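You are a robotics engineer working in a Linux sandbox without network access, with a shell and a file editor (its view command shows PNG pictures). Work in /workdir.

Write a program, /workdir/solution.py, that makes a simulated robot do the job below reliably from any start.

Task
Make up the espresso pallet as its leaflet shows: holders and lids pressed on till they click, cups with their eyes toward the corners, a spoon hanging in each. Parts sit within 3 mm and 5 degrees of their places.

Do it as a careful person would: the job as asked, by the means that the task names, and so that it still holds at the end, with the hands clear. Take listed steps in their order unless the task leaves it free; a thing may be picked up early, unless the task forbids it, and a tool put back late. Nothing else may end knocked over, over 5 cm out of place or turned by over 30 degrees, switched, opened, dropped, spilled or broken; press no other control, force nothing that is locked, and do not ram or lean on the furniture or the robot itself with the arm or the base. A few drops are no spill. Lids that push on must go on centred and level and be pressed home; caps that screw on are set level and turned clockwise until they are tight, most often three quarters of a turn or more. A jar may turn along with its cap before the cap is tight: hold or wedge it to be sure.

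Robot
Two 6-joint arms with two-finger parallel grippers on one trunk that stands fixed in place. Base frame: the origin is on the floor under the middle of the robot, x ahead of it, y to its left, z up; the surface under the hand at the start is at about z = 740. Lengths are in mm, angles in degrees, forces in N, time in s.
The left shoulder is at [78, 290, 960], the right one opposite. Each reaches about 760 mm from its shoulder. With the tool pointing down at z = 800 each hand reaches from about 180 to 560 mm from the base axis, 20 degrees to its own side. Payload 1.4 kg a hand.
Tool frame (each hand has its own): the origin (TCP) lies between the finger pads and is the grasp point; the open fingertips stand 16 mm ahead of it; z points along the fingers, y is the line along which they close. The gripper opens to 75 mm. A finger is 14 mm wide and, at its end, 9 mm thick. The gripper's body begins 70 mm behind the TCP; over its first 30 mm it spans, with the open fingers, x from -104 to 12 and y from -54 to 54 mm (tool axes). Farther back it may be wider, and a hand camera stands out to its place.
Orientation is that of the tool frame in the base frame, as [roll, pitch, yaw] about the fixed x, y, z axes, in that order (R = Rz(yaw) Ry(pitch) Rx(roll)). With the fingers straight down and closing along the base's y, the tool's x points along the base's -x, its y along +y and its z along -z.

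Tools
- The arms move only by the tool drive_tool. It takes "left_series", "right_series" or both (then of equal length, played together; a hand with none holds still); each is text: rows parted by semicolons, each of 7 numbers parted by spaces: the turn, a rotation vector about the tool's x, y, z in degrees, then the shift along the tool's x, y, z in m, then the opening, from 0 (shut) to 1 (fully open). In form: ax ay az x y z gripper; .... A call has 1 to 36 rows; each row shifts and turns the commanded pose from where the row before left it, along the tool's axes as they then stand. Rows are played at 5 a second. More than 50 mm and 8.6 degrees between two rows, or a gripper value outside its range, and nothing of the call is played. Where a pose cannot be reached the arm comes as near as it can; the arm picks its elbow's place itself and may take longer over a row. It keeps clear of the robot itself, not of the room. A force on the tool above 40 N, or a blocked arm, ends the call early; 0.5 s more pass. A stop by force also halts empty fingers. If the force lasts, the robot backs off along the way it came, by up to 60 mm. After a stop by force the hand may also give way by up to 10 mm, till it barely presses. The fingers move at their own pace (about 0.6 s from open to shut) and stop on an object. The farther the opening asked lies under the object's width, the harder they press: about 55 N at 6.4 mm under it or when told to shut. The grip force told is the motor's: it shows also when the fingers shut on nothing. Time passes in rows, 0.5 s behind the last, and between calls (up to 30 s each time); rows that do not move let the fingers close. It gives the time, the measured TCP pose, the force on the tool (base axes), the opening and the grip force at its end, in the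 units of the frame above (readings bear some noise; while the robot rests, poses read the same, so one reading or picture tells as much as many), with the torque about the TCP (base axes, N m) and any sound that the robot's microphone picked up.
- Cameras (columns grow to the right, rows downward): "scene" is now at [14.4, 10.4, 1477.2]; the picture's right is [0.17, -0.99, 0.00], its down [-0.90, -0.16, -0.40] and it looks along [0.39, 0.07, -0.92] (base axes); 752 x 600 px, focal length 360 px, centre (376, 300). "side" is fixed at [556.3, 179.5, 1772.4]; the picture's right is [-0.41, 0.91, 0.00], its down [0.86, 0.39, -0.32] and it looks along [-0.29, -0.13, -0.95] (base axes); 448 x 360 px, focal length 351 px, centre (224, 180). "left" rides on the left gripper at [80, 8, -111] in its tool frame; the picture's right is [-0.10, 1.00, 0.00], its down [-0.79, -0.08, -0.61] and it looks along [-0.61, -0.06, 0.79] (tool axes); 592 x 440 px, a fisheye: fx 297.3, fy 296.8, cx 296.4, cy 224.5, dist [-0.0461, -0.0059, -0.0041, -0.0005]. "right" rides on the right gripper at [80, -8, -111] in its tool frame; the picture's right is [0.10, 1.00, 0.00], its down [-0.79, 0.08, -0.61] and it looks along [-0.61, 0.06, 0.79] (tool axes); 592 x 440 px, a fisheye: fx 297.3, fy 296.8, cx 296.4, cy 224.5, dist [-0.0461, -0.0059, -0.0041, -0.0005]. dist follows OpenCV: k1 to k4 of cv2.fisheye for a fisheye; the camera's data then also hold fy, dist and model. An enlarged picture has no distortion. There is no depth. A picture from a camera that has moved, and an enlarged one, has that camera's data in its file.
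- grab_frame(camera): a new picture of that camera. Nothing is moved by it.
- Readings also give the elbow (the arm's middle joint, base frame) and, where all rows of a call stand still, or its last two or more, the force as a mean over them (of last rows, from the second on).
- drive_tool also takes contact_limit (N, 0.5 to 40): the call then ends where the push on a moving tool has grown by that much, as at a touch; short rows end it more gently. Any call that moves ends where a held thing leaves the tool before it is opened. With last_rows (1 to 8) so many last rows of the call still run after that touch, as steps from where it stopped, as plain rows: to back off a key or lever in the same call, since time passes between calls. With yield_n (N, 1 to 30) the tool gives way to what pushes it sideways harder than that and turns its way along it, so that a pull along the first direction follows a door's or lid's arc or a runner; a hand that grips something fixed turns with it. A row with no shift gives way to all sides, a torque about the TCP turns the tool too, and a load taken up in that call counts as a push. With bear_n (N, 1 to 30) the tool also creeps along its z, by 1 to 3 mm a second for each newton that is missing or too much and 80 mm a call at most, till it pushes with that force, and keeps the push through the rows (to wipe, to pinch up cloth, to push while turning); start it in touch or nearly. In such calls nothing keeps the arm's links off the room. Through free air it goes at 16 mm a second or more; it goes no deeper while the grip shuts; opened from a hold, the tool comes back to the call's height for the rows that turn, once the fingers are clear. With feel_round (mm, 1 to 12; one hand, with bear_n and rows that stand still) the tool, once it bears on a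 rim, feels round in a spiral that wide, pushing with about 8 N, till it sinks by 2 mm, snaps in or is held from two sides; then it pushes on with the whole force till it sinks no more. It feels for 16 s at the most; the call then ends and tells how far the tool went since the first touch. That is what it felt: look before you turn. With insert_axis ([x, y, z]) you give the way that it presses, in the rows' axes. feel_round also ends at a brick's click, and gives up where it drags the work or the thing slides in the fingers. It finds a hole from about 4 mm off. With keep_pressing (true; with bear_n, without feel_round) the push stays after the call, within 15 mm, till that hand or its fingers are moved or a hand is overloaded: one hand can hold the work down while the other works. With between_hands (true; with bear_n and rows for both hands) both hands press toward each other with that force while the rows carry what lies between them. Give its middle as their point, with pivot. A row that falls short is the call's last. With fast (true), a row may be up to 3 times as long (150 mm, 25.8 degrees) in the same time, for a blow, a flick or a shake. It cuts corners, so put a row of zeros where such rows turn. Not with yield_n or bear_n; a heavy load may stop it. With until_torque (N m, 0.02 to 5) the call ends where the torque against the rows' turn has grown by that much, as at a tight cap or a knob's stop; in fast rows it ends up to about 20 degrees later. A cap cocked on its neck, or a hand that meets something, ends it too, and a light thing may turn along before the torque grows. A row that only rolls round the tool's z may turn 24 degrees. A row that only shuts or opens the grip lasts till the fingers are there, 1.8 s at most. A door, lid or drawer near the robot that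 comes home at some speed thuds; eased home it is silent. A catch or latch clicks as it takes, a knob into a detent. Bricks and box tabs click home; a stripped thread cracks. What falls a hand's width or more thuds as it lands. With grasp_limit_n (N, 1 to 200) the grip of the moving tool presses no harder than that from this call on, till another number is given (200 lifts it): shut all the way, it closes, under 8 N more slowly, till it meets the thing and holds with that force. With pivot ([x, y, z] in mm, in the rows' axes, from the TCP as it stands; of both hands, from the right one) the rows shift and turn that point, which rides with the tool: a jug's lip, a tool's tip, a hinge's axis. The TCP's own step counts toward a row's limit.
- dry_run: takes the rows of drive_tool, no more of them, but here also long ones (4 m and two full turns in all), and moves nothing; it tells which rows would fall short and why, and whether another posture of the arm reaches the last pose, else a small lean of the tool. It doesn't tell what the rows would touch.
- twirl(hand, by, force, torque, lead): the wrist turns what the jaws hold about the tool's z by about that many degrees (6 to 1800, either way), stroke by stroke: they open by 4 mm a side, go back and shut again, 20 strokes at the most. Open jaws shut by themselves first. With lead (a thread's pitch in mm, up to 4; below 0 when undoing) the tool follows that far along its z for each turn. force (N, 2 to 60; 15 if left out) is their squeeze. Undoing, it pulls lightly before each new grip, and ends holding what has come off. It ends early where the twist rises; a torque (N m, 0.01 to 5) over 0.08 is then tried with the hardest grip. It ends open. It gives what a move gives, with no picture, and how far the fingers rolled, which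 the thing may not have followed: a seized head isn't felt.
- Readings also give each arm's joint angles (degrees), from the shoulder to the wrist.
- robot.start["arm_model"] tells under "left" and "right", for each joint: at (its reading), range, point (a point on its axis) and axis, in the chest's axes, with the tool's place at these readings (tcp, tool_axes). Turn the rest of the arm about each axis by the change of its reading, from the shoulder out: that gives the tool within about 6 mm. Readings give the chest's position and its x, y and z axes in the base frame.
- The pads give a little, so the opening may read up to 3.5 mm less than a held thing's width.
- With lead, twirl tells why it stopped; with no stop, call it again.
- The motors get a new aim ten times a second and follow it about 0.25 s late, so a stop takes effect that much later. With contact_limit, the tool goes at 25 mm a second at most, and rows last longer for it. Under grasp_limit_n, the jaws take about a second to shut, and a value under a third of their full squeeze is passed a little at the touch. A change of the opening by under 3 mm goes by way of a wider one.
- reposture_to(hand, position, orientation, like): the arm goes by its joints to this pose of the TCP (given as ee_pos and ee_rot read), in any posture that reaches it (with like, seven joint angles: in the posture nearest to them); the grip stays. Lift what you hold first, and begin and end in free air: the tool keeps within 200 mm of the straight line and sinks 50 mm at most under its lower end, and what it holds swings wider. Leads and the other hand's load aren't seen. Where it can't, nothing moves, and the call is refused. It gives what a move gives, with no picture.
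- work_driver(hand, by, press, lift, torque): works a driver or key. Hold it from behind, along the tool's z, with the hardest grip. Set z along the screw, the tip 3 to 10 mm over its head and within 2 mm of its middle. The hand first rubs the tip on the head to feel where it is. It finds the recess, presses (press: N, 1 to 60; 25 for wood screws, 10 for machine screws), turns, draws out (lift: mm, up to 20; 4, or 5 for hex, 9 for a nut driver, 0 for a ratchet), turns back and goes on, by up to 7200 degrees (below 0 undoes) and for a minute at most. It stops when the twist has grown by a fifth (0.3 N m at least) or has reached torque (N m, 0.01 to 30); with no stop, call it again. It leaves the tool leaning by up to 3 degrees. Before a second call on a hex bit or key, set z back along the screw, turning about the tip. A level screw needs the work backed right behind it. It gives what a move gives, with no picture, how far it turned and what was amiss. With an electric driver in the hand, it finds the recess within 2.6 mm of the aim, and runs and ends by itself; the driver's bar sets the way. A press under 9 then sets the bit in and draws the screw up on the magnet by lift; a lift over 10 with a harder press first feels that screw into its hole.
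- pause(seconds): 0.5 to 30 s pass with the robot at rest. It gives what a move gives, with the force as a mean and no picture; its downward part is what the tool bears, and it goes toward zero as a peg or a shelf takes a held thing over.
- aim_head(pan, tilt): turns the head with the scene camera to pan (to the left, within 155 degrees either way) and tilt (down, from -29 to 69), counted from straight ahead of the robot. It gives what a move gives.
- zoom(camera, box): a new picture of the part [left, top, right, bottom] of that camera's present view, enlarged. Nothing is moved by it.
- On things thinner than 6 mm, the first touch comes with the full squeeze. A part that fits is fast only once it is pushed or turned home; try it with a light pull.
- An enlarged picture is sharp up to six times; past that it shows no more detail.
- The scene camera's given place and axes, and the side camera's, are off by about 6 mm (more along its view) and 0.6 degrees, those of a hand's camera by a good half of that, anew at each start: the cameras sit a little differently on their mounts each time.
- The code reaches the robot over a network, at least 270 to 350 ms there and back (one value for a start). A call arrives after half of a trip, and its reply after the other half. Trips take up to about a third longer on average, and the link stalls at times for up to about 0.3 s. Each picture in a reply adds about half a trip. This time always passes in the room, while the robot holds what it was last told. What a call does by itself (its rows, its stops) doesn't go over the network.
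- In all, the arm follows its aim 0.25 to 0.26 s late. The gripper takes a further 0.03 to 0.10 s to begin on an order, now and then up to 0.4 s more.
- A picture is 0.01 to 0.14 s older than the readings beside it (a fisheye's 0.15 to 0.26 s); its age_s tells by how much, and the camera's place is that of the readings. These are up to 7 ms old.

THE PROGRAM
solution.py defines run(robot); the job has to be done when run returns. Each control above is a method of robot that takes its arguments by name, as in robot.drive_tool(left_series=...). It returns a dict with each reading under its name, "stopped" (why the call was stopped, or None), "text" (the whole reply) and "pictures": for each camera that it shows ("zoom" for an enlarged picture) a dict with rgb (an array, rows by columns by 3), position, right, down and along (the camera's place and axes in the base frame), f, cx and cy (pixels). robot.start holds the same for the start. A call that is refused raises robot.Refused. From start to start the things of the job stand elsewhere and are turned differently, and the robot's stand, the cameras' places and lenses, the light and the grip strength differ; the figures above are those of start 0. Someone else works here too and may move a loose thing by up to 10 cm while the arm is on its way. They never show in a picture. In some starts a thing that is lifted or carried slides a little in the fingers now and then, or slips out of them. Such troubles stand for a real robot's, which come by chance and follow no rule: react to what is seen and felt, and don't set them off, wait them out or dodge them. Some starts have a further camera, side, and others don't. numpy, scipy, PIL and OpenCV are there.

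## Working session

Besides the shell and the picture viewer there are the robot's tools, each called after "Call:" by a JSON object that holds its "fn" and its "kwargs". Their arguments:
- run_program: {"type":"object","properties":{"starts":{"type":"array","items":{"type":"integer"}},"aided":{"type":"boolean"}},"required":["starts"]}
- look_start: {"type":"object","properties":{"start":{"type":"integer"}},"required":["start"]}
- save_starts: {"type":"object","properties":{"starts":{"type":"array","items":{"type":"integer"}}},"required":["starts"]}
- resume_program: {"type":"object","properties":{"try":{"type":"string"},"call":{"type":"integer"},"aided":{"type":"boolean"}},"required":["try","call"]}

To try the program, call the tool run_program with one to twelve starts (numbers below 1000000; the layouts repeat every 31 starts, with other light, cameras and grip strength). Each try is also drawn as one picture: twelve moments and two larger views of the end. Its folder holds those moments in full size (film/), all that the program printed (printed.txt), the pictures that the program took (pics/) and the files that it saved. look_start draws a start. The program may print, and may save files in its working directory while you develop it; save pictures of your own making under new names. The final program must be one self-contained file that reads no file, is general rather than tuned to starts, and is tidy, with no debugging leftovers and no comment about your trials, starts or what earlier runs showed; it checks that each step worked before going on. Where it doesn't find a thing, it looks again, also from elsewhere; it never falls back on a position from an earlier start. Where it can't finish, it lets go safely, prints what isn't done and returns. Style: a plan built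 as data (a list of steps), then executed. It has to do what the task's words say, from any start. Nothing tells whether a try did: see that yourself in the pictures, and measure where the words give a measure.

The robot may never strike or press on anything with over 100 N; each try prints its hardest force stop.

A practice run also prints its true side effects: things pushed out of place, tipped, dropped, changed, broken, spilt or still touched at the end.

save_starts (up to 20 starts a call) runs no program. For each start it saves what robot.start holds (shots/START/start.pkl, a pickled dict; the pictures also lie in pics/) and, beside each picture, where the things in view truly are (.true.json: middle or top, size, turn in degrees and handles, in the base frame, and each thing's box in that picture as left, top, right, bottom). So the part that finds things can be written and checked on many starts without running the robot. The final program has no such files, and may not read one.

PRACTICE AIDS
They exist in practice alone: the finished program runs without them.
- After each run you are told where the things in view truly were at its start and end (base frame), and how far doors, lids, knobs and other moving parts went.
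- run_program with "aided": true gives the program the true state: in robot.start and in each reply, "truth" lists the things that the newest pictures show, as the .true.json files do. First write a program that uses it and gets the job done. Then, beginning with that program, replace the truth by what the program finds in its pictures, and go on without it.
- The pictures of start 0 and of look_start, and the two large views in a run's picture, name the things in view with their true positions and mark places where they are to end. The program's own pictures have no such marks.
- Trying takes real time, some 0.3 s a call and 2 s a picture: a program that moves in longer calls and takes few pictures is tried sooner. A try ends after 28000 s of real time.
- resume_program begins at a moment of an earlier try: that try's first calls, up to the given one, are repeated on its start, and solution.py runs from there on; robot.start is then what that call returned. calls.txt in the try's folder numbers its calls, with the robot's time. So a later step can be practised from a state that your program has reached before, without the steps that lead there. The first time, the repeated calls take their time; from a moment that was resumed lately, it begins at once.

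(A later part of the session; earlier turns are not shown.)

```bash
cd /workdir; ls; ls runs | tail -20; wc -l src/*.py; cat src/i_run.py
```

```text
dev
mosaic
pics
runs
shots
solution.py
src
start0
018_start0
018_start1
018_start3
018_start9
019_start11
019_start2
019_start31
019_start36
020_start37
020_start63
020_start64
020_start70
021_start38
021_start39
021_start40
021_start62
022_start41
022_start42
022_start65
022_start67
   113 src/a_geom.py
   306 src/b_vision.py
   166 src/c_parts.py
   327 src/d_arm.py
   109 src/e_find.py
   127 src/f_bench.py
   294 src/g_plan.py
   403 src/h_work.py
   275 src/i_run.py
  2120 total


# ---------------------------------------------------------------- the job

SEATS = {HOLDER: turn(2, 45), CUP: shift(z=HOLDER_FLOOR),       # in a corner's frame
         LID: shift(z=LID_SEAT), SPOON: HUNG}                   # in the cup's
LIMITS = {HOLDER: (3, 3, 5, 5), CUP: (2.2, 2.5, 2.5, 3.5),      # aside, too high, turned, tilted
          LID: (3, 3, 5, 5), SPOON: (3, 3, 5.5, 3.3)}
TRIES, MENDS = 9, 3


@dataclass
class Step:
    """See to it that this corner of the plate has its part of this kind, sitting as it should."""
    kind: Kind
    corner: int = 0
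    slack: float = 1.0              # the limits are taken so many times

    def __str__(self):
        return 'the plate' if self.kind is PLATE else f'the {self.kind.name} at corner {self.corner + 1}'


def make_plan(bench, planner):
    """The leaflet's steps, corner by corner, and then rounds that set the cups and spoons straight.

    The eye that is easiest to reach gets its spoon last, so that the others may pass through it.
    """
    places = [bench.plate.pose @ corner @ SEATS[CUP] for corner in CORNERS]
    near_first = sorted(range(4), key=lambda corner: places[corner][0, 3])
    built = bench.board + bulk_of(part for part in bench.parts if part.kind not in SEATS)
    built += [piece for place in places for piece in moved(CUP.bulk + moved(LID.bulk, SEATS[LID]), place)]
    hardships = [planner.hardship(bench.all_of(SPOON), Part(CUP, place), built) for place in places]
    hard_first = sorted(range(4), key=lambda corner: -hardships[corner])
    return [Step(HOLDER, near_first[-1]), Step(PLATE),
            *(Step(HOLDER, corner) for corner in near_first[::-1]),
            *(Step(CUP, corner) for corner in near_first),
            *(Step(LID, corner) for corner in near_first),
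            *(Step(SPOON, corner, slack=4) for corner in hard_first),
            *(Step(kind, corner, slack) for slack in (1, 1.15, 1.3)
              for corner in hard_first for kind in (CUP, SPOON))]


class Job:
    """Carries out the steps, and copes with what goes wrong in them."""

    def __init__(self, robot):
        self.bench = Bench(robot)
        self.hands = Hands(robot, self.bench)
        self.arms, self.eyes, self.planner = self.hands.arms, self.hands.eyes, self.hands.planner
        self.faults = {str(Step(kind, corner)): 'is not in place' for kind in SEATS for corner in range(4)}

    def prepare(self):
        """Finds the things, and learns how far the arms' readings are off."""
        bench = self.bench
        for arm in self.arms:
            self.hands.park(arm)
        bench.search(bench.head)
        if bench.plate.lost:
            self.find_lost()
        for arm in self.arms:
            self.hands.calibrate(arm)
        bench.board = moved(BOARD, shift(*np.mean([arm.errors[6:9] for arm in self.arms], 0)))
        bench.learn_table()
        self.find_lost()

    def find_lost(self):
        """Looks for what is lost: with the head, and then with each hand from several places."""
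        bench = self.bench
        for (x, y), arm in itertools.product(((0, 0), (330, 40), (330, 260), (470, 40), (450, 300), (260, 170)),
                                             self.arms):
            if any(part.lost for part in bench.things if part.kind not in (LEAFLET, SPOON)):
                view = self.planner.overlook(arm, (x, y * arm.side, 960), 0) if x else None
                if view is not None:
                    self.hands.travel(arm, view)
                    bench.search(arm, arm.hiders(), 0.55)
                bench.search(bench.head, self.hands.limbs(), 0.5 if x > 400 else 0.62)
        if bench.plate.lost:
            raise Trouble('the plate is not to be seen')

    def recover(self):
        """Frees the hands, and finds what has fallen or been moved."""
        spoons = [arm.load for arm in self.arms if arm.load and arm.load.kind is SPOON]
        for arm in sorted(self.arms, key=lambda a: a.load is None):
            self.hands.empty(arm)
        self.bench.level()
        self.bench.call_roll(self.bench.head, self.hands.limbs())
        self.find_lost()
        for spoon in spoons:
            self.find_hanging(spoon)

    def find_hanging(self, spoon):
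        """Looks whether a spoon that has left the fingers has slid into a slot at either end of its way."""
        for base, seat in self.hands.ends:
            if spoon.lost and not base.root.lost:
                spoon.seat = seat
                spoon.rest(base.pose @ seat, base)
                with contextlib.suppress(Trouble):
                    self.survey(spoon)

    def part_at(self, kind, corner):
        plate = self.bench.plate
        return next((part for part in self.bench.all_of(kind)
                     if part.root is plate and apart(part.pose, plate.pose @ CORNERS[corner]) < 50), None)

    def place_for(self, step):
        """What the step's part is to sit on, and where on that."""
        if step.kind in (HOLDER, CUP):
            return self.bench.plate, CORNERS[step.corner] @ SEATS[step.kind]
        cup = self.part_at(CUP, step.corner)
        if cup is None:
            raise Trouble('its cup is not in place')
        return cup, SEATS[step.kind]

    def survey(self, part):
        """Looks how a part sits on its base, from other sides if need be."""
        seen = False
        for arm, view in itertools.islice(self.planner.lookouts(self.arms, part), 3):
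            self.hands.travel(arm, view)
            seen |= self.eyes.sight(arm, part, 14, afresh=True)
            if seen and (part.marks_seen or part.kind is not CUP):
                break
        if not seen and not part.fast:
            part.rest(levelled(part.pose, TABLE), None)
            part.lost = True
            raise Trouble(f'the {part.kind.name} is not in its place')
        self.hands.surveyed.add(part)

    def inspect(self, step):
        """What is wrong with the step's part, or None."""
        kind = step.kind
        if kind is PLATE:
            clear = self.bench.plate.handled or self.planner.plate_shift() is None
            return None if clear else 'is too near the robot'
        part, seat = self.part_at(kind, step.corner), self.place_for(step)[1]
        if part is None:
            return 'is not in place'
        if part not in self.hands.surveyed:
            self.survey(part)
        if kind in (HOLDER, LID) and not part.fast:
            return 'has not clicked'
        miss = inv(seat) @ part.offset
        x, y, z = apply(miss, [0, 0, kind.middle]) - [0, 0, kind.middle]
        misses = math.hypot(x, y), abs(z), abs(wrap(yaw_of(miss), kind.period)), tilt_of(miss)
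        fault = next((f'is {word} by {value:.1f} {measure}' for word, measure, value, limit in zip(
            ('aside', 'too high or low', 'turned', 'tilted'), ('mm', 'mm', 'degrees', 'degrees'),
            misses, LIMITS[kind]) if value > limit * step.slack), None)
        if part.fast:
            part.offset = seat @ turn(2, yaw_of(miss))
        elif kind is CUP and not fault:
            part.offset = seat @ levelled(miss, 0)
        part.wanted = True
        return fault

    def choose(self, find, *args):
        """The best move that `find` gives and the robot's own body is not in the way of, or None."""
        for _ in range(12):
            move = find(*args)
            blocked = [(move.arm, tool, np.inf) for tool in (move.tools() if move else ())
                       if move.arm.body_room(tool) < 25 and not move.arm.reaches(tool)]
            if not blocked:
                return move
            self.planner.shunned += blocked
        return None

    def shove(self, part, motion):
        """Shifts or turns a part where it stands, by one of the parts that are fast on it."""
        handles = [other for other in self.bench.parts if other.base is part and other.fast]
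        move = self.choose(self.planner.best_shove, handles, motion)
        if move is None:
            raise Trouble(f'no hand can shift the {part.kind.name}')
        self.planner.shunned.append((move.arm, move.tools()[0], 1))
        self.hands.shove(move, motion)

    def straighten(self, spoon):
        """Sets a hanging spoon upright. Returns whether it leant, and a hand could get there."""
        lean = abs(lean_of(spoon, spoon.base.pose))
        axis = int(lean[0] < max(1.8, 0.5 * lean[1]))
        move = self.choose(self.planner.best_straddle, spoon, axis) if lean[axis] > 1.8 else None
        if move:
            self.planner.shunned.append((move.arm, move.tools()[1], 0.3))
            self.hands.straighten(move, axis)
        return move is not None

    def bring(self, parts, base, seat, wary):
        """Makes the next move that brings one of the parts to its seat. If `wary`, first calls the roll."""
        bench, move = self.bench, parts and self.choose(self.planner.next_move, parts, base, seat)
        if not move:
            return False
        arm, part, kind, tools = move.arm, move.part, move.part.kind, move.tools()
        try:
            if part not in self.hands.surveyed:
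                for _, view in itertools.islice(self.planner.lookouts([arm], part, heading_of(tools[0])), 1):
                    arm.opening = opening_for(kind)
                    self.hands.travel(arm, view)
                    if wary and not (bench.call_roll(arm, arm.hiders())
                                     and bench.call_roll(bench.head, self.hands.limbs())):
                        raise Trouble('something has been moved')
                    before = part.pose
                    self.eyes.sight(arm, part, 14, afresh=part.base is None)
                    if abs(yaw_of(inv(before) @ part.pose)) > 8:
                        return True
            part.wanted = False
            self.hands.pick(move)
            self.hands.set_down(move)
        except Trouble:
            self.planner.shunned.append((arm, tools[arm.load is not None], 2.5))
            raise
        if move.base not in (None, base):
            self.survey(part)
        return True

    def mend(self, step, wary):
        """Makes the next move toward the step's end."""
        bench, kind = self.bench, step.kind
        if kind is PLATE:
            return self.shove(bench.plate, self.planner.plate_shift())
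        there, (base, seat) = self.part_at(kind, step.corner), self.place_for(step)
        if there and kind is CUP and self.part_at(LID, step.corner):
            return self.shove(there, levelled(base.pose @ seat, 0) @ inv(levelled(there.pose, 0)))
        if there and kind is SPOON and self.straighten(there):
            return None
        free = [there] if there else [part for part in bench.all_of(kind) if not part.wanted]
        if not (self.bring(free, base, seat, wary)
                or (kind is SPOON and not there and self.bring(bench.all_of(kind), base, seat, wary))):
            raise Trouble(f'no {kind.name} can be brought there')
        return None

    def carry_out(self, step):
        """Checks and mends till the step is done. Returns whether the next steps can follow."""
        troubles, troubled, mends = [], False, 0
        for attempt in range(TRIES):
            try:
                if troubled:
                    self.recover()
                troubled = False
                self.bench.level()
                self.faults[str(step)] = 'could not be checked'
                fault = self.faults[str(step)] = self.inspect(step)
                there = self.part_at(step.kind, step.corner)
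                if not fault or mends == MENDS or (there and there.fast) or attempt == TRIES - 1:
                    break
                mends += there is not None
                self.bench.level()
                self.mend(step, wary=attempt < 3)
            except Trouble as trouble:
                print(f'Trouble with {step}: {trouble}.')
                troubles.append(str(trouble))
                troubled = True
                if troubles[-3:] == troubles[-1:] * 3:
                    break
        if troubled:
            self.recover()
        return step.kind in (PLATE, SPOON) or self.part_at(step.kind, step.corner) is not None

    def finish(self):
        """Lets go of whatever is held, takes the hands away, and tells how things stand."""
        for arm in sorted(self.arms, key=lambda a: a.load is None):
            try:
                self.hands.empty(arm)
            except Trouble as trouble:
                print(f'The {arm.name} arm could not be taken away: {trouble}.')
        faults = [f'{what} {fault}' for what, fault in self.faults.items() if fault and what != str(Step(PLATE))]
        print('Not done: ' + '; '.join(faults) + '.' if faults else 'The pallet is made up.')


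def run(robot):
    job = Job(robot)
    try:
        job.prepare()
        for step in make_plan(job.bench, job.planner):
            if not job.carry_out(step):
                raise Trouble(f'{step} could not be placed')
    except Trouble as trouble:
        print(f'Stopped: {trouble}.')
    job.finish()
```

```bash
cd /workdir; cat src/h_work.py
```

```text
# ---------------------------------------------------------------- seeing from close by

class Eyes:
    """Finds parts, standing or held, with a hand's camera."""

    def __init__(self, bench):
        self.bench = bench

    def take_bearings(self, arm, picture):
        """Finds where the camera is among the things, and so how far the arm's readings are off."""
        eye = picture.pose[:3, 3]
        near = [part for part in self.bench.parts if part.kind in (PLATE, HOLDER, CUP, LID)
                and norm(part.middle - eye) < 420]
        if not near:
            return
        frame = shift(*picture.on_level(picture.centre - [0, 120], TABLE))
        model = [piece for part in near for piece in moved(part.kind.body, inv(frame) @ part.pose)]
        hiders = arm.hiders() + self.bench.board
        fit = best_shift(picture, model, turns_of(frame, (0, -3, 3, -6, 6)),
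                         48 if len(arm.views) < 2 else 24, hiders)
        for reach in (14, 6):
            fit = picture.fit(model, fit.pose, (15, 15, 15, 4, 4, 4), hiders, reach)
        if fit.score > 0.5 and fit.matched > 100:
            arm.calibrate(frame @ inv(fit.pose) @ picture.pose)

    def sight(self, arm, part, reach, focus=None, afresh=False):
        """Finds a part anew, and before it what it stands on. Returns whether it was seen.

        With `afresh` it is not taken for granted that the part sits as it should.
        """
        kind, focus = part.kind, part.middle if focus is None else focus
        if part.base is None:
            size, tilt = (80, 1.5) if kind in (PLATE, RACK) else (kind.radius + reach + 4, 0.7)
            turns = turns_of(SAME, (0, -3.5, 3.5) if kind is RACK and reach > 10 else (0,))
            part.lost = not self.refit(arm, part, arm.look(focus, size), shift(*focus), reach,
                                       (5, 5, 5, tilt, tilt, 2), afresh, turns)
            if part.lost:
                raise Trouble(f'the {kind.name} is not where it was')
            return True
        self.sight(arm, part.base, reach, focus)
        if kind is SPOON:
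            return self.sight_spoon(arm, part, afresh)
        give = 2.0 if afresh else 0.2
        return self.refit(arm, part, arm.look(part.middle, kind.radius + 8), shift(*part.middle), 4,
                          (2, 2, give, give, give, 2), afresh)

    def sight_spoon(self, arm, part, afresh):
        """Finds how a spoon leans in its slot. Returns whether it was seen."""
        picture, mouth = arm.look(part.middle, SPOON.radius + 8), shift(z=-HANG)
        if not afresh and self.refit(arm, part, picture, part.pose @ mouth, 1, (0.4, 0.7, 0.6, 0.7, 0.3, 1), False):
            return True
        part.offset = part.seat
        return self.refit(arm, part, picture, part.pose @ mouth, 3, (0.7, 0.7, 0.5, 2, 2, 4), True,
                          leans(np.arange(-7.5, 8, 2.5), range(-9, 10, 3)))

    def refit(self, arm, part, picture, frame, reach, doubt, afresh, variants=(SAME,)):
        """Fits the part, with all that it carries, to the picture. Returns whether it is there."""
        kind, bench = part.kind, self.bench
        hiders = arm.hiders() + bench.obstacles(*bench.group_of(part))
        doubt = (*doubt[:5], 0.01) if kind.marks else doubt
        fit = locate(picture, bench.model_of(part, 'body'), part.pose, frame, reach, doubt, hiders, variants)
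        if not fit.confirms(part.pose):
            return False
        pose = self.turned(picture, part, fit.pose, arm.hiders() + bench.obstacles(part), afresh)
        part.pose = picture.fit(bench.model_of(part, 'whole'), pose, np.minimum(doubt, 2), hiders, 1.5,
                                frame).pose
        return True

    @staticmethod
    def turned(picture, part, pose, hiders, afresh):
        """The pose, turned as the part's marks show, if they do."""
        for span in (12, part.kind.period / 2)[:1 + afresh] if part.kind.marks else ():
            found = fit_turn(picture, part.kind, pose, span, hiders)
            part.marks_seen = found is not None
            if part.marks_seen:
                return found
        return pose

    def stays(self, arm, part, focus):
        """Whether the part still stands where it did."""
        hiders = arm.hiders() + self.bench.obstacles(*self.bench.group_of(part))
        return self.bench.shows(arm.look(focus, 80), part, self.bench.model_of(part, 'body'), hiders)

    def strays(self, arm, part):
        """How far across the view the part has gone from where it was seen."""
        picture = arm.look(part.middle, part.kind.radius + 14)
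        hiders = arm.hiders() + self.bench.obstacles(part, part.base)
        view = unit(part.middle - picture.pose[:3, 3])
        fit = locate(picture, part.kind.body, part.pose, shift(*part.middle), 10, (3, 3, 3, 1, 1, 0.01), hiders)
        return norm(np.cross(view, (fit.pose - part.pose)[:3, 3])) if fit.score > 0.5 else np.inf

    def sight_load(self, arm, give=0.3):
        """Finds how the part lies in the fingers; `give` is how far off that may be, if it has not slid."""
        part, kind = arm.load, arm.load.kind
        if not arm.holds():
            raise Trouble(f'the {kind.name} has left the fingers')
        picture = arm.look(part.middle, kind.radius + 12)
        hiders = arm.hiders() + self.bench.obstacles(part)
        frame = standing(*apply(arm.pose, [0, 0, 10]), arm.heading)
        doubt = give * np.array([1, 0.5, 1, 0.4, 1, 0.01])
        fit = picture.fit(kind.body, part.pose, doubt, hiders, 2.5, frame)
        if fit.score < 0.93:
            other = self.slid(picture, part, frame, hiders)
            if other.score > max(fit.score + 0.07, 0.62) and other.matched > fit.matched:
                fit, doubt = other, (2, 0.7, 2, 2, 2, 0.01)
        if fit.score < (0.25 if kind is SPOON else 0.45) or fit.matched < 20:
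            raise Trouble(f'the {kind.name} does not lie in the fingers as it should')
        pose = self.turned(picture, part, fit.pose, hiders, kind is not CUP)
        part.pose = picture.fit(kind.whole, pose, np.minimum(doubt, 2), hiders, 1.5, frame).pose

    @staticmethod
    def slid(picture, part, frame, hiders):
        """The best fit of a held part that has slid along the pads and swung between them."""
        starts = []
        for angle in range(-25, 26, 5):
            swung = frame @ turn(1, angle) @ inv(frame) @ part.pose
            start = best_shift(picture, part.kind.body, [swung], 9, hiders, frame[:3, [0, 2, 1]].T, 0.08)
            starts.append((start.score - abs(angle) / 300, angle, start.pose))
        fits = [(picture.fit(part.kind.body, pose, (2, 0.7, 2, 2, 3, 0.01), hiders, 2.5, frame), angle)
                for _, angle, pose in sorted(starts, reverse=True)[:4]]
        return max(fits, key=lambda item: item[0].score - abs(item[1]) / 300)[0]


# ---------------------------------------------------------------- picking up and setting down

CLEAR = {HOLDER: 9.0, CUP: 24.0, LID: 15.0, SPOON: 60.0}        # just over its seat's highest point
NUDGES = (0, 0, 1.2, -1.2, 2.2)     # outward from a slot's middle, try by try
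FLANKING = (5.5, 18.5)              # the opening that just leaves a spoon's top free
TOUCH = 7.0                         # N
PRESSES = (6, 9, 12, 15, 18, 22, 26)


class Hands:
    """Moves the arms, and the parts with them."""

    def __init__(self, robot, bench):
        self.bench, self.eyes = bench, Eyes(bench)
        self.arms = [Arm(robot, name) for name in SIDES]
        self.planner = Planner(bench, self.arms)
        self.ends = []              # where the part last picked was, and was to go: (base, offset)
        self.surveyed = set()       # the parts that were checked since a hand last touched any

    def park(self, arm):
        aside = hand_pose((260, 470 * arm.side, 1000), 20 * arm.side)
        if apart(arm.pose, aside) > 40:
            arm.follow(self.planner.way(arm, aside))

    def travel(self, arm, goal):
        for other in self.arms:
            if other is not arm:
                self.park(other)
        arm.follow(self.planner.way(arm, goal))

    def limbs(self):
        return [piece for arm in self.arms for piece in arm.limbs()]

    def calibrate(self, arm):
        """Looks at the bench from several sides to learn how far the arm's readings are off."""
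        bench = self.bench
        middle = bench.plate.pose[:3, 3]
        own = np.mean([part.middle for part in bench.parts if part.kind in (HOLDER, CUP, LID)
                       and (part.middle[1] - middle[1]) * arm.side > 0] or [middle], 0)
        shifts = []
        for point, swing, pitch, height in ((middle, 0, 5, 930), (middle, 70, 5, 900), (own, 60, 10, 920),
                                            (own, 0, 30, 930), (own, -65, 0, 900), (middle, -70, -5, 900)):
            heading = bearing(point - SHOULDER * [1, arm.side, 1]) + swing
            point = np.r_[np.clip(point[0], 320, 460), point[1], height]
            view = self.planner.overlook(arm, point, heading, pitch)
            if view is None:
                continue
            self.travel(arm, view)
            picture = arm.look()
            found, score = arm.find_fingers(picture)
            if score > 0.5:
                shifts.append(found)
                arm.mount_shift = np.median(shifts, 0)
            picture.pose = arm.pose @ arm.mount(arm.errors)
            self.eyes.take_bearings(arm, picture)
        if len(arm.views) < 3:
            raise Trouble(f'the {arm.name} camera does not show the bench as it should')

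    def reach_round(self, arm, part, opening, target):
        """Brings the open hand round the part by sight; `target` tells where the tool is to be."""
        arm.opening = opening
        self.surveyed.clear()
        self.travel(arm, raised(target(), HOVER))
        for reach, height, within in ((12, 12, 2), (4, 0, 1.3)):
            if not self.eyes.sight(arm, part, reach) and height:
                raise Trouble(f'the {part.kind.name} is not to be seen')
            tool = target()
            arm.settle(raised(tool, arm.pose[2, 3] - tool[2, 3]), 2.5, tries=1)
            arm.settle(raised(tool, height), within)

    def take_hold(self, move):
        """Grips the part. Returns how it lies in the hand."""
        arm, part, kind = move.arm, move.part, move.part.kind
        self.reach_round(arm, part, opening_for(kind), lambda: move.tools()[0])
        arm.grip(kind.force)
        if not -5 < arm.width - kind.width < 3:
            raise Trouble(f'the fingers missed the {kind.name}')
        offset = inv(arm.pose) @ part.pose
        return shift(y=-offset[1, 3]) @ offset

    def pick(self, move):
        arm, part, kind, base = move.arm, move.part, move.part.kind, move.part.base
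        offset = self.take_hold(move)
        self.ends = [(base, part.seat if base else part.offset), (move.base, move.offset)]
        start = base.pose @ part.seat if kind is SPOON else part.pose
        tool = start @ inv(offset) if kind is SPOON else arm.pose
        part.base, part.offset, part.handled, arm.load = arm, offset, True, part
        arm.go([arm.aim_for(raised(tool, height)) for height in (3, LIFTS[kind])], 11, 4)
        if base and not self.eyes.stays(arm, base, start[:3, 3]):
            arm.drive([arm.aim_for(tool)], 5, contact_limit=20)
            self.let_go(arm, start, base)
            raise Trouble(f'the {kind.name} does not come out of the {base.kind.name}')
        self.eyes.sight_load(arm, 1 if kind is SPOON else 3)

    def straighten(self, move, axis):
        """Flanks a hanging spoon's top with the fingers, and eases it over till it no longer leans along that axis."""
        arm, part = move.arm, move.part
        self.reach_round(arm, part, ASTRIDE[axis], lambda: move.tools()[1])
        arm.grip(4, FLANKING[axis])
        for _ in range(8):
            lean = lean_of(part, move.goal)[axis] if self.eyes.sight_spoon(arm, part, True) else 0
            if abs(lean) < 1.4:
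                break
            arm.drive([shift(*move.goal[:3, axis] * np.clip(-0.35 * lean, -1, 1)) @ arm.aim], 0.5)
        arm.open(ASTRIDE[axis])
        arm.lift(HOVER)

    def shove(self, move, motion):
        """Grips a part that is fast on another, and takes both through a small level motion."""
        arm, handle = move.arm, move.part
        offset = self.take_hold(move)
        end, arm.heard, handle.base.handled = motion @ handle.pose @ inv(offset), '', True
        arm.drive([arm.aim_for(end)], 3, 1.5)
        arm.settle(end, 1 if handle.kind is LID else 4)
        handle.base.pose = motion @ handle.base.pose
        handle.fast = 'pop' not in arm.heard
        arm.relax()
        arm.open(loose_opening(handle.kind))
        arm.lift(HOVER)

    def line_up(self, move, nudge):
        """Brings the held part just over its place, by sight."""
        arm, part, kind = move.arm, move.part, move.part.kind
        foot = shift(z=-SPOON_TIP) if kind is SPOON else SAME
        for look in range(4):
            if not self.eyes.sight(arm, move.base, 4 if look else 14, move.goal[:3, 3]) and not look:
                raise Trouble(f'the {move.base.kind.name} is not as it was')
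            self.eyes.sight_load(arm)
            self.check_room(move)
            over = shift(*move.base.pose[:3, 0] * nudge) @ move.goal @ shift(z=CLEAR[kind])
            miss = to_twist(inv(over @ foot) @ part.pose @ foot)
            tool = over @ inv(part.offset)
            if miss[2] > 3:
                arm.settle(raised(tool, miss[2]), 2.5, tries=1)
            arm.step_to(raised(tool, 2 * (miss[2] > 8)))
            if arm.push > 2 * TOUCH:
                arm.lift(20)
                raise Trouble(f'the {kind.name} meets something over its place')
            if norm(miss[:2]) < 1.6 and abs(miss[2]) < 4.5 and norm(miss[3:]) < 1.3:
                return

    def check_room(self, move):
        """Makes sure that the hand can still go down with the part, as that now lies in it."""
        arm, part = move.arm, move.part
        tool = raised(move.goal, move.drop) @ inv(part.offset)
        points = apply(tool, hand_skin(loose_opening(part.kind)))
        if arm.room(tool) < 0.5 or gaps(points, nearby(self.bench.obstacles(part), tool)).min() < -1.5:
            raise Trouble(f'the hand has no room with the {part.kind.name} lying so in it')

    def lower(self, move, end, step=2.0):
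        """Lowers the part step by step till it bears, snaps or is `end` over its place. Returns its height.

        Only the upward force counts, as that along a stretched arm is mostly the joints' friction.
        A soft wrist gives way before the force shows, so a hand that lags bears too.
        """
        arm, part = move.arm, move.part
        for _ in range(30):
            height = part.pose[2, 3] - move.goal[2, 3]
            if not arm.holds():
                raise Trouble(f'the {part.kind.name} has left the fingers')
            if 'snap' in arm.heard or height < end + 0.7 or arm.push > TOUCH or arm.lag > 5:
                break
            arm.drive([shift(*move.goal[:3, 2] * -min(step, height - end)) @ arm.aim], 4)
        if arm.push > TOUCH / 2 or arm.lag > 5:
            arm.relax()
        return height

    def touch_down(self, move, depth):
        """Goes down in one run, to `depth` under the part's place at the most, till something is felt."""
        arm = move.arm
        arm.drive([raised(arm.aim, move.goal[2, 3] - depth - move.part.pose[2, 3])], 3, contact_limit=TOUCH)

    @staticmethod
    def press(move):
        """Presses the part home, harder and harder till it snaps."""
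        arm, tool = move.arm, move.goal @ inv(move.part.offset)
        for force in PRESSES:
            if 'snap' in arm.heard or 'pop' in arm.heard or apart(arm.pose, tool) > 4.5:
                break
            arm.bear(raised(tool, arm.pose[2, 3] - tool[2, 3]), force)
        arm.relax()

    def thread(self, move):
        """Feels a spoon's tip into its slot, looks whether it went in, and lowers it on.

        A tip that misses the slot tips the light cup long before a force shows, so the lid is watched.
        """
        arm, part = move.arm, move.part
        lids = [other for other in self.bench.group_of(move.base) if other.kind is LID]

        def sinks(depth):
            end = SPOON_TIP - HANG - depth
            return self.lower(move, end, 1.7) < end + 2.5 and all(self.eyes.strays(arm, lid) < 3 for lid in lids)

        if not all(sinks(depth) for depth in (0.8, 2.5, 4.5, 7.5)):
            return False
        for aside in (1, -1, 0) if move.drop < DROPS[-1] else ():
            if all(sinks(depth) for depth in (10, 12.5, 15, 18)):
                arm.step_to(raised(move.goal, move.drop) @ inv(part.offset))
                break
            arm.step_to(move.goal @ shift(0, aside, SPOON_TIP - HANG - 7) @ inv(part.offset))
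        return True

    def seat(self, move):
        """Takes the part down into its place. Returns whether it went home."""
        arm, kind = move.arm, move.part.kind
        arm.heard = ''
        if kind is SPOON:
            return self.thread(move)
        self.touch_down(move, 0 if kind is CUP else 1)
        if kind is CUP:
            return self.lower(move, 1) < 5
        if self.lower(move, 0) < 6:
            self.press(move)
        return 'snap' in arm.heard

    def set_down(self, move):
        arm, part, kind = move.arm, move.part, move.part.kind
        self.travel(arm, raised(move.goal, LIFTS[kind]) @ inv(part.offset))
        if move.base is None:
            self.eyes.sight_load(arm)
            arm.settle(raised(move.goal, 20) @ inv(part.offset), 2)
            arm.heard = ''
            self.touch_down(move, 15)
            self.lower(move, -15)
            return self.let_go(arm, levelled(part.pose, TABLE), None)
        for nudge in NUDGES if kind is SPOON else (0, 0, 0):
            self.line_up(move, nudge)
            if self.seat(move):
                self.let_go(arm, move.goal, move.base)
                part.seat, part.fast = move.offset, arm.heard.rfind('snap') > arm.heard.rfind('pop')
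                return None
            arm.lift(move.goal[2, 3] + CLEAR[kind] + 3 - part.pose[2, 3])
        raise Trouble(f'the {kind.name} does not go home')

    def let_go(self, arm, pose, base):
        part, arm.load = arm.load, None
        arm.open(loose_opening(part.kind))
        part.rest(pose, base)
        arm.lift(HOVER)

    def put_away(self, arm):
        """Tries to set the held part down properly: where it came from, or at another free place."""
        part, solids = arm.load, self.bench.obstacles(arm.load)
        moves = (self.planner.best_move(part, [(0, arm, inv(part.offset))], *place, solids)
                 for place in self.ends[:1] + self.planner.rests(part))
        for move in itertools.islice(filter(None, moves), 3):
            try:
                self.set_down(move)
            except Trouble:
                arm.wait()
            if not arm.holds():
                return

    def lay_down(self, arm):
        """Leaves whatever the hand holds on a free place of the table, however it lies in the fingers."""
        part = arm.load
        lowest = apply(arm.pose, np.r_[hand_skin(arm.width), apply(part.offset, part.kind.skin)])[:, 2].min()
        tools = [standing(*spot, yaw) @ shift(*-part.middle[:2], -lowest) @ arm.pose
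                 for spot in self.planner.clearings(part) for yaw in range(0, 360, 30)]
        self.travel(arm, raised(min(tools, key=lambda tool: self.planner.strain(arm, tool, 30), default=arm.pose), 30))
        arm.drive([raised(arm.aim, -50)], 3, contact_limit=TOUCH)
        self.let_go(arm, levelled(part.pose, TABLE), None)
        part.lost = True

    def empty(self, arm):
        """Gets the hand free and clear, whatever it was about."""
        arm.wait()
        part = arm.load
        if arm.holds():
            self.put_away(arm)
        if arm.holds():
            self.lay_down(arm)
        elif arm.load:
            arm.load = None
            part.rest(levelled(part.pose, TABLE), None)
            part.lost = True
        if arm.opening == 0:
            arm.open(min(FULL_OPENING, arm.width + 10))
        self.park(arm)
```

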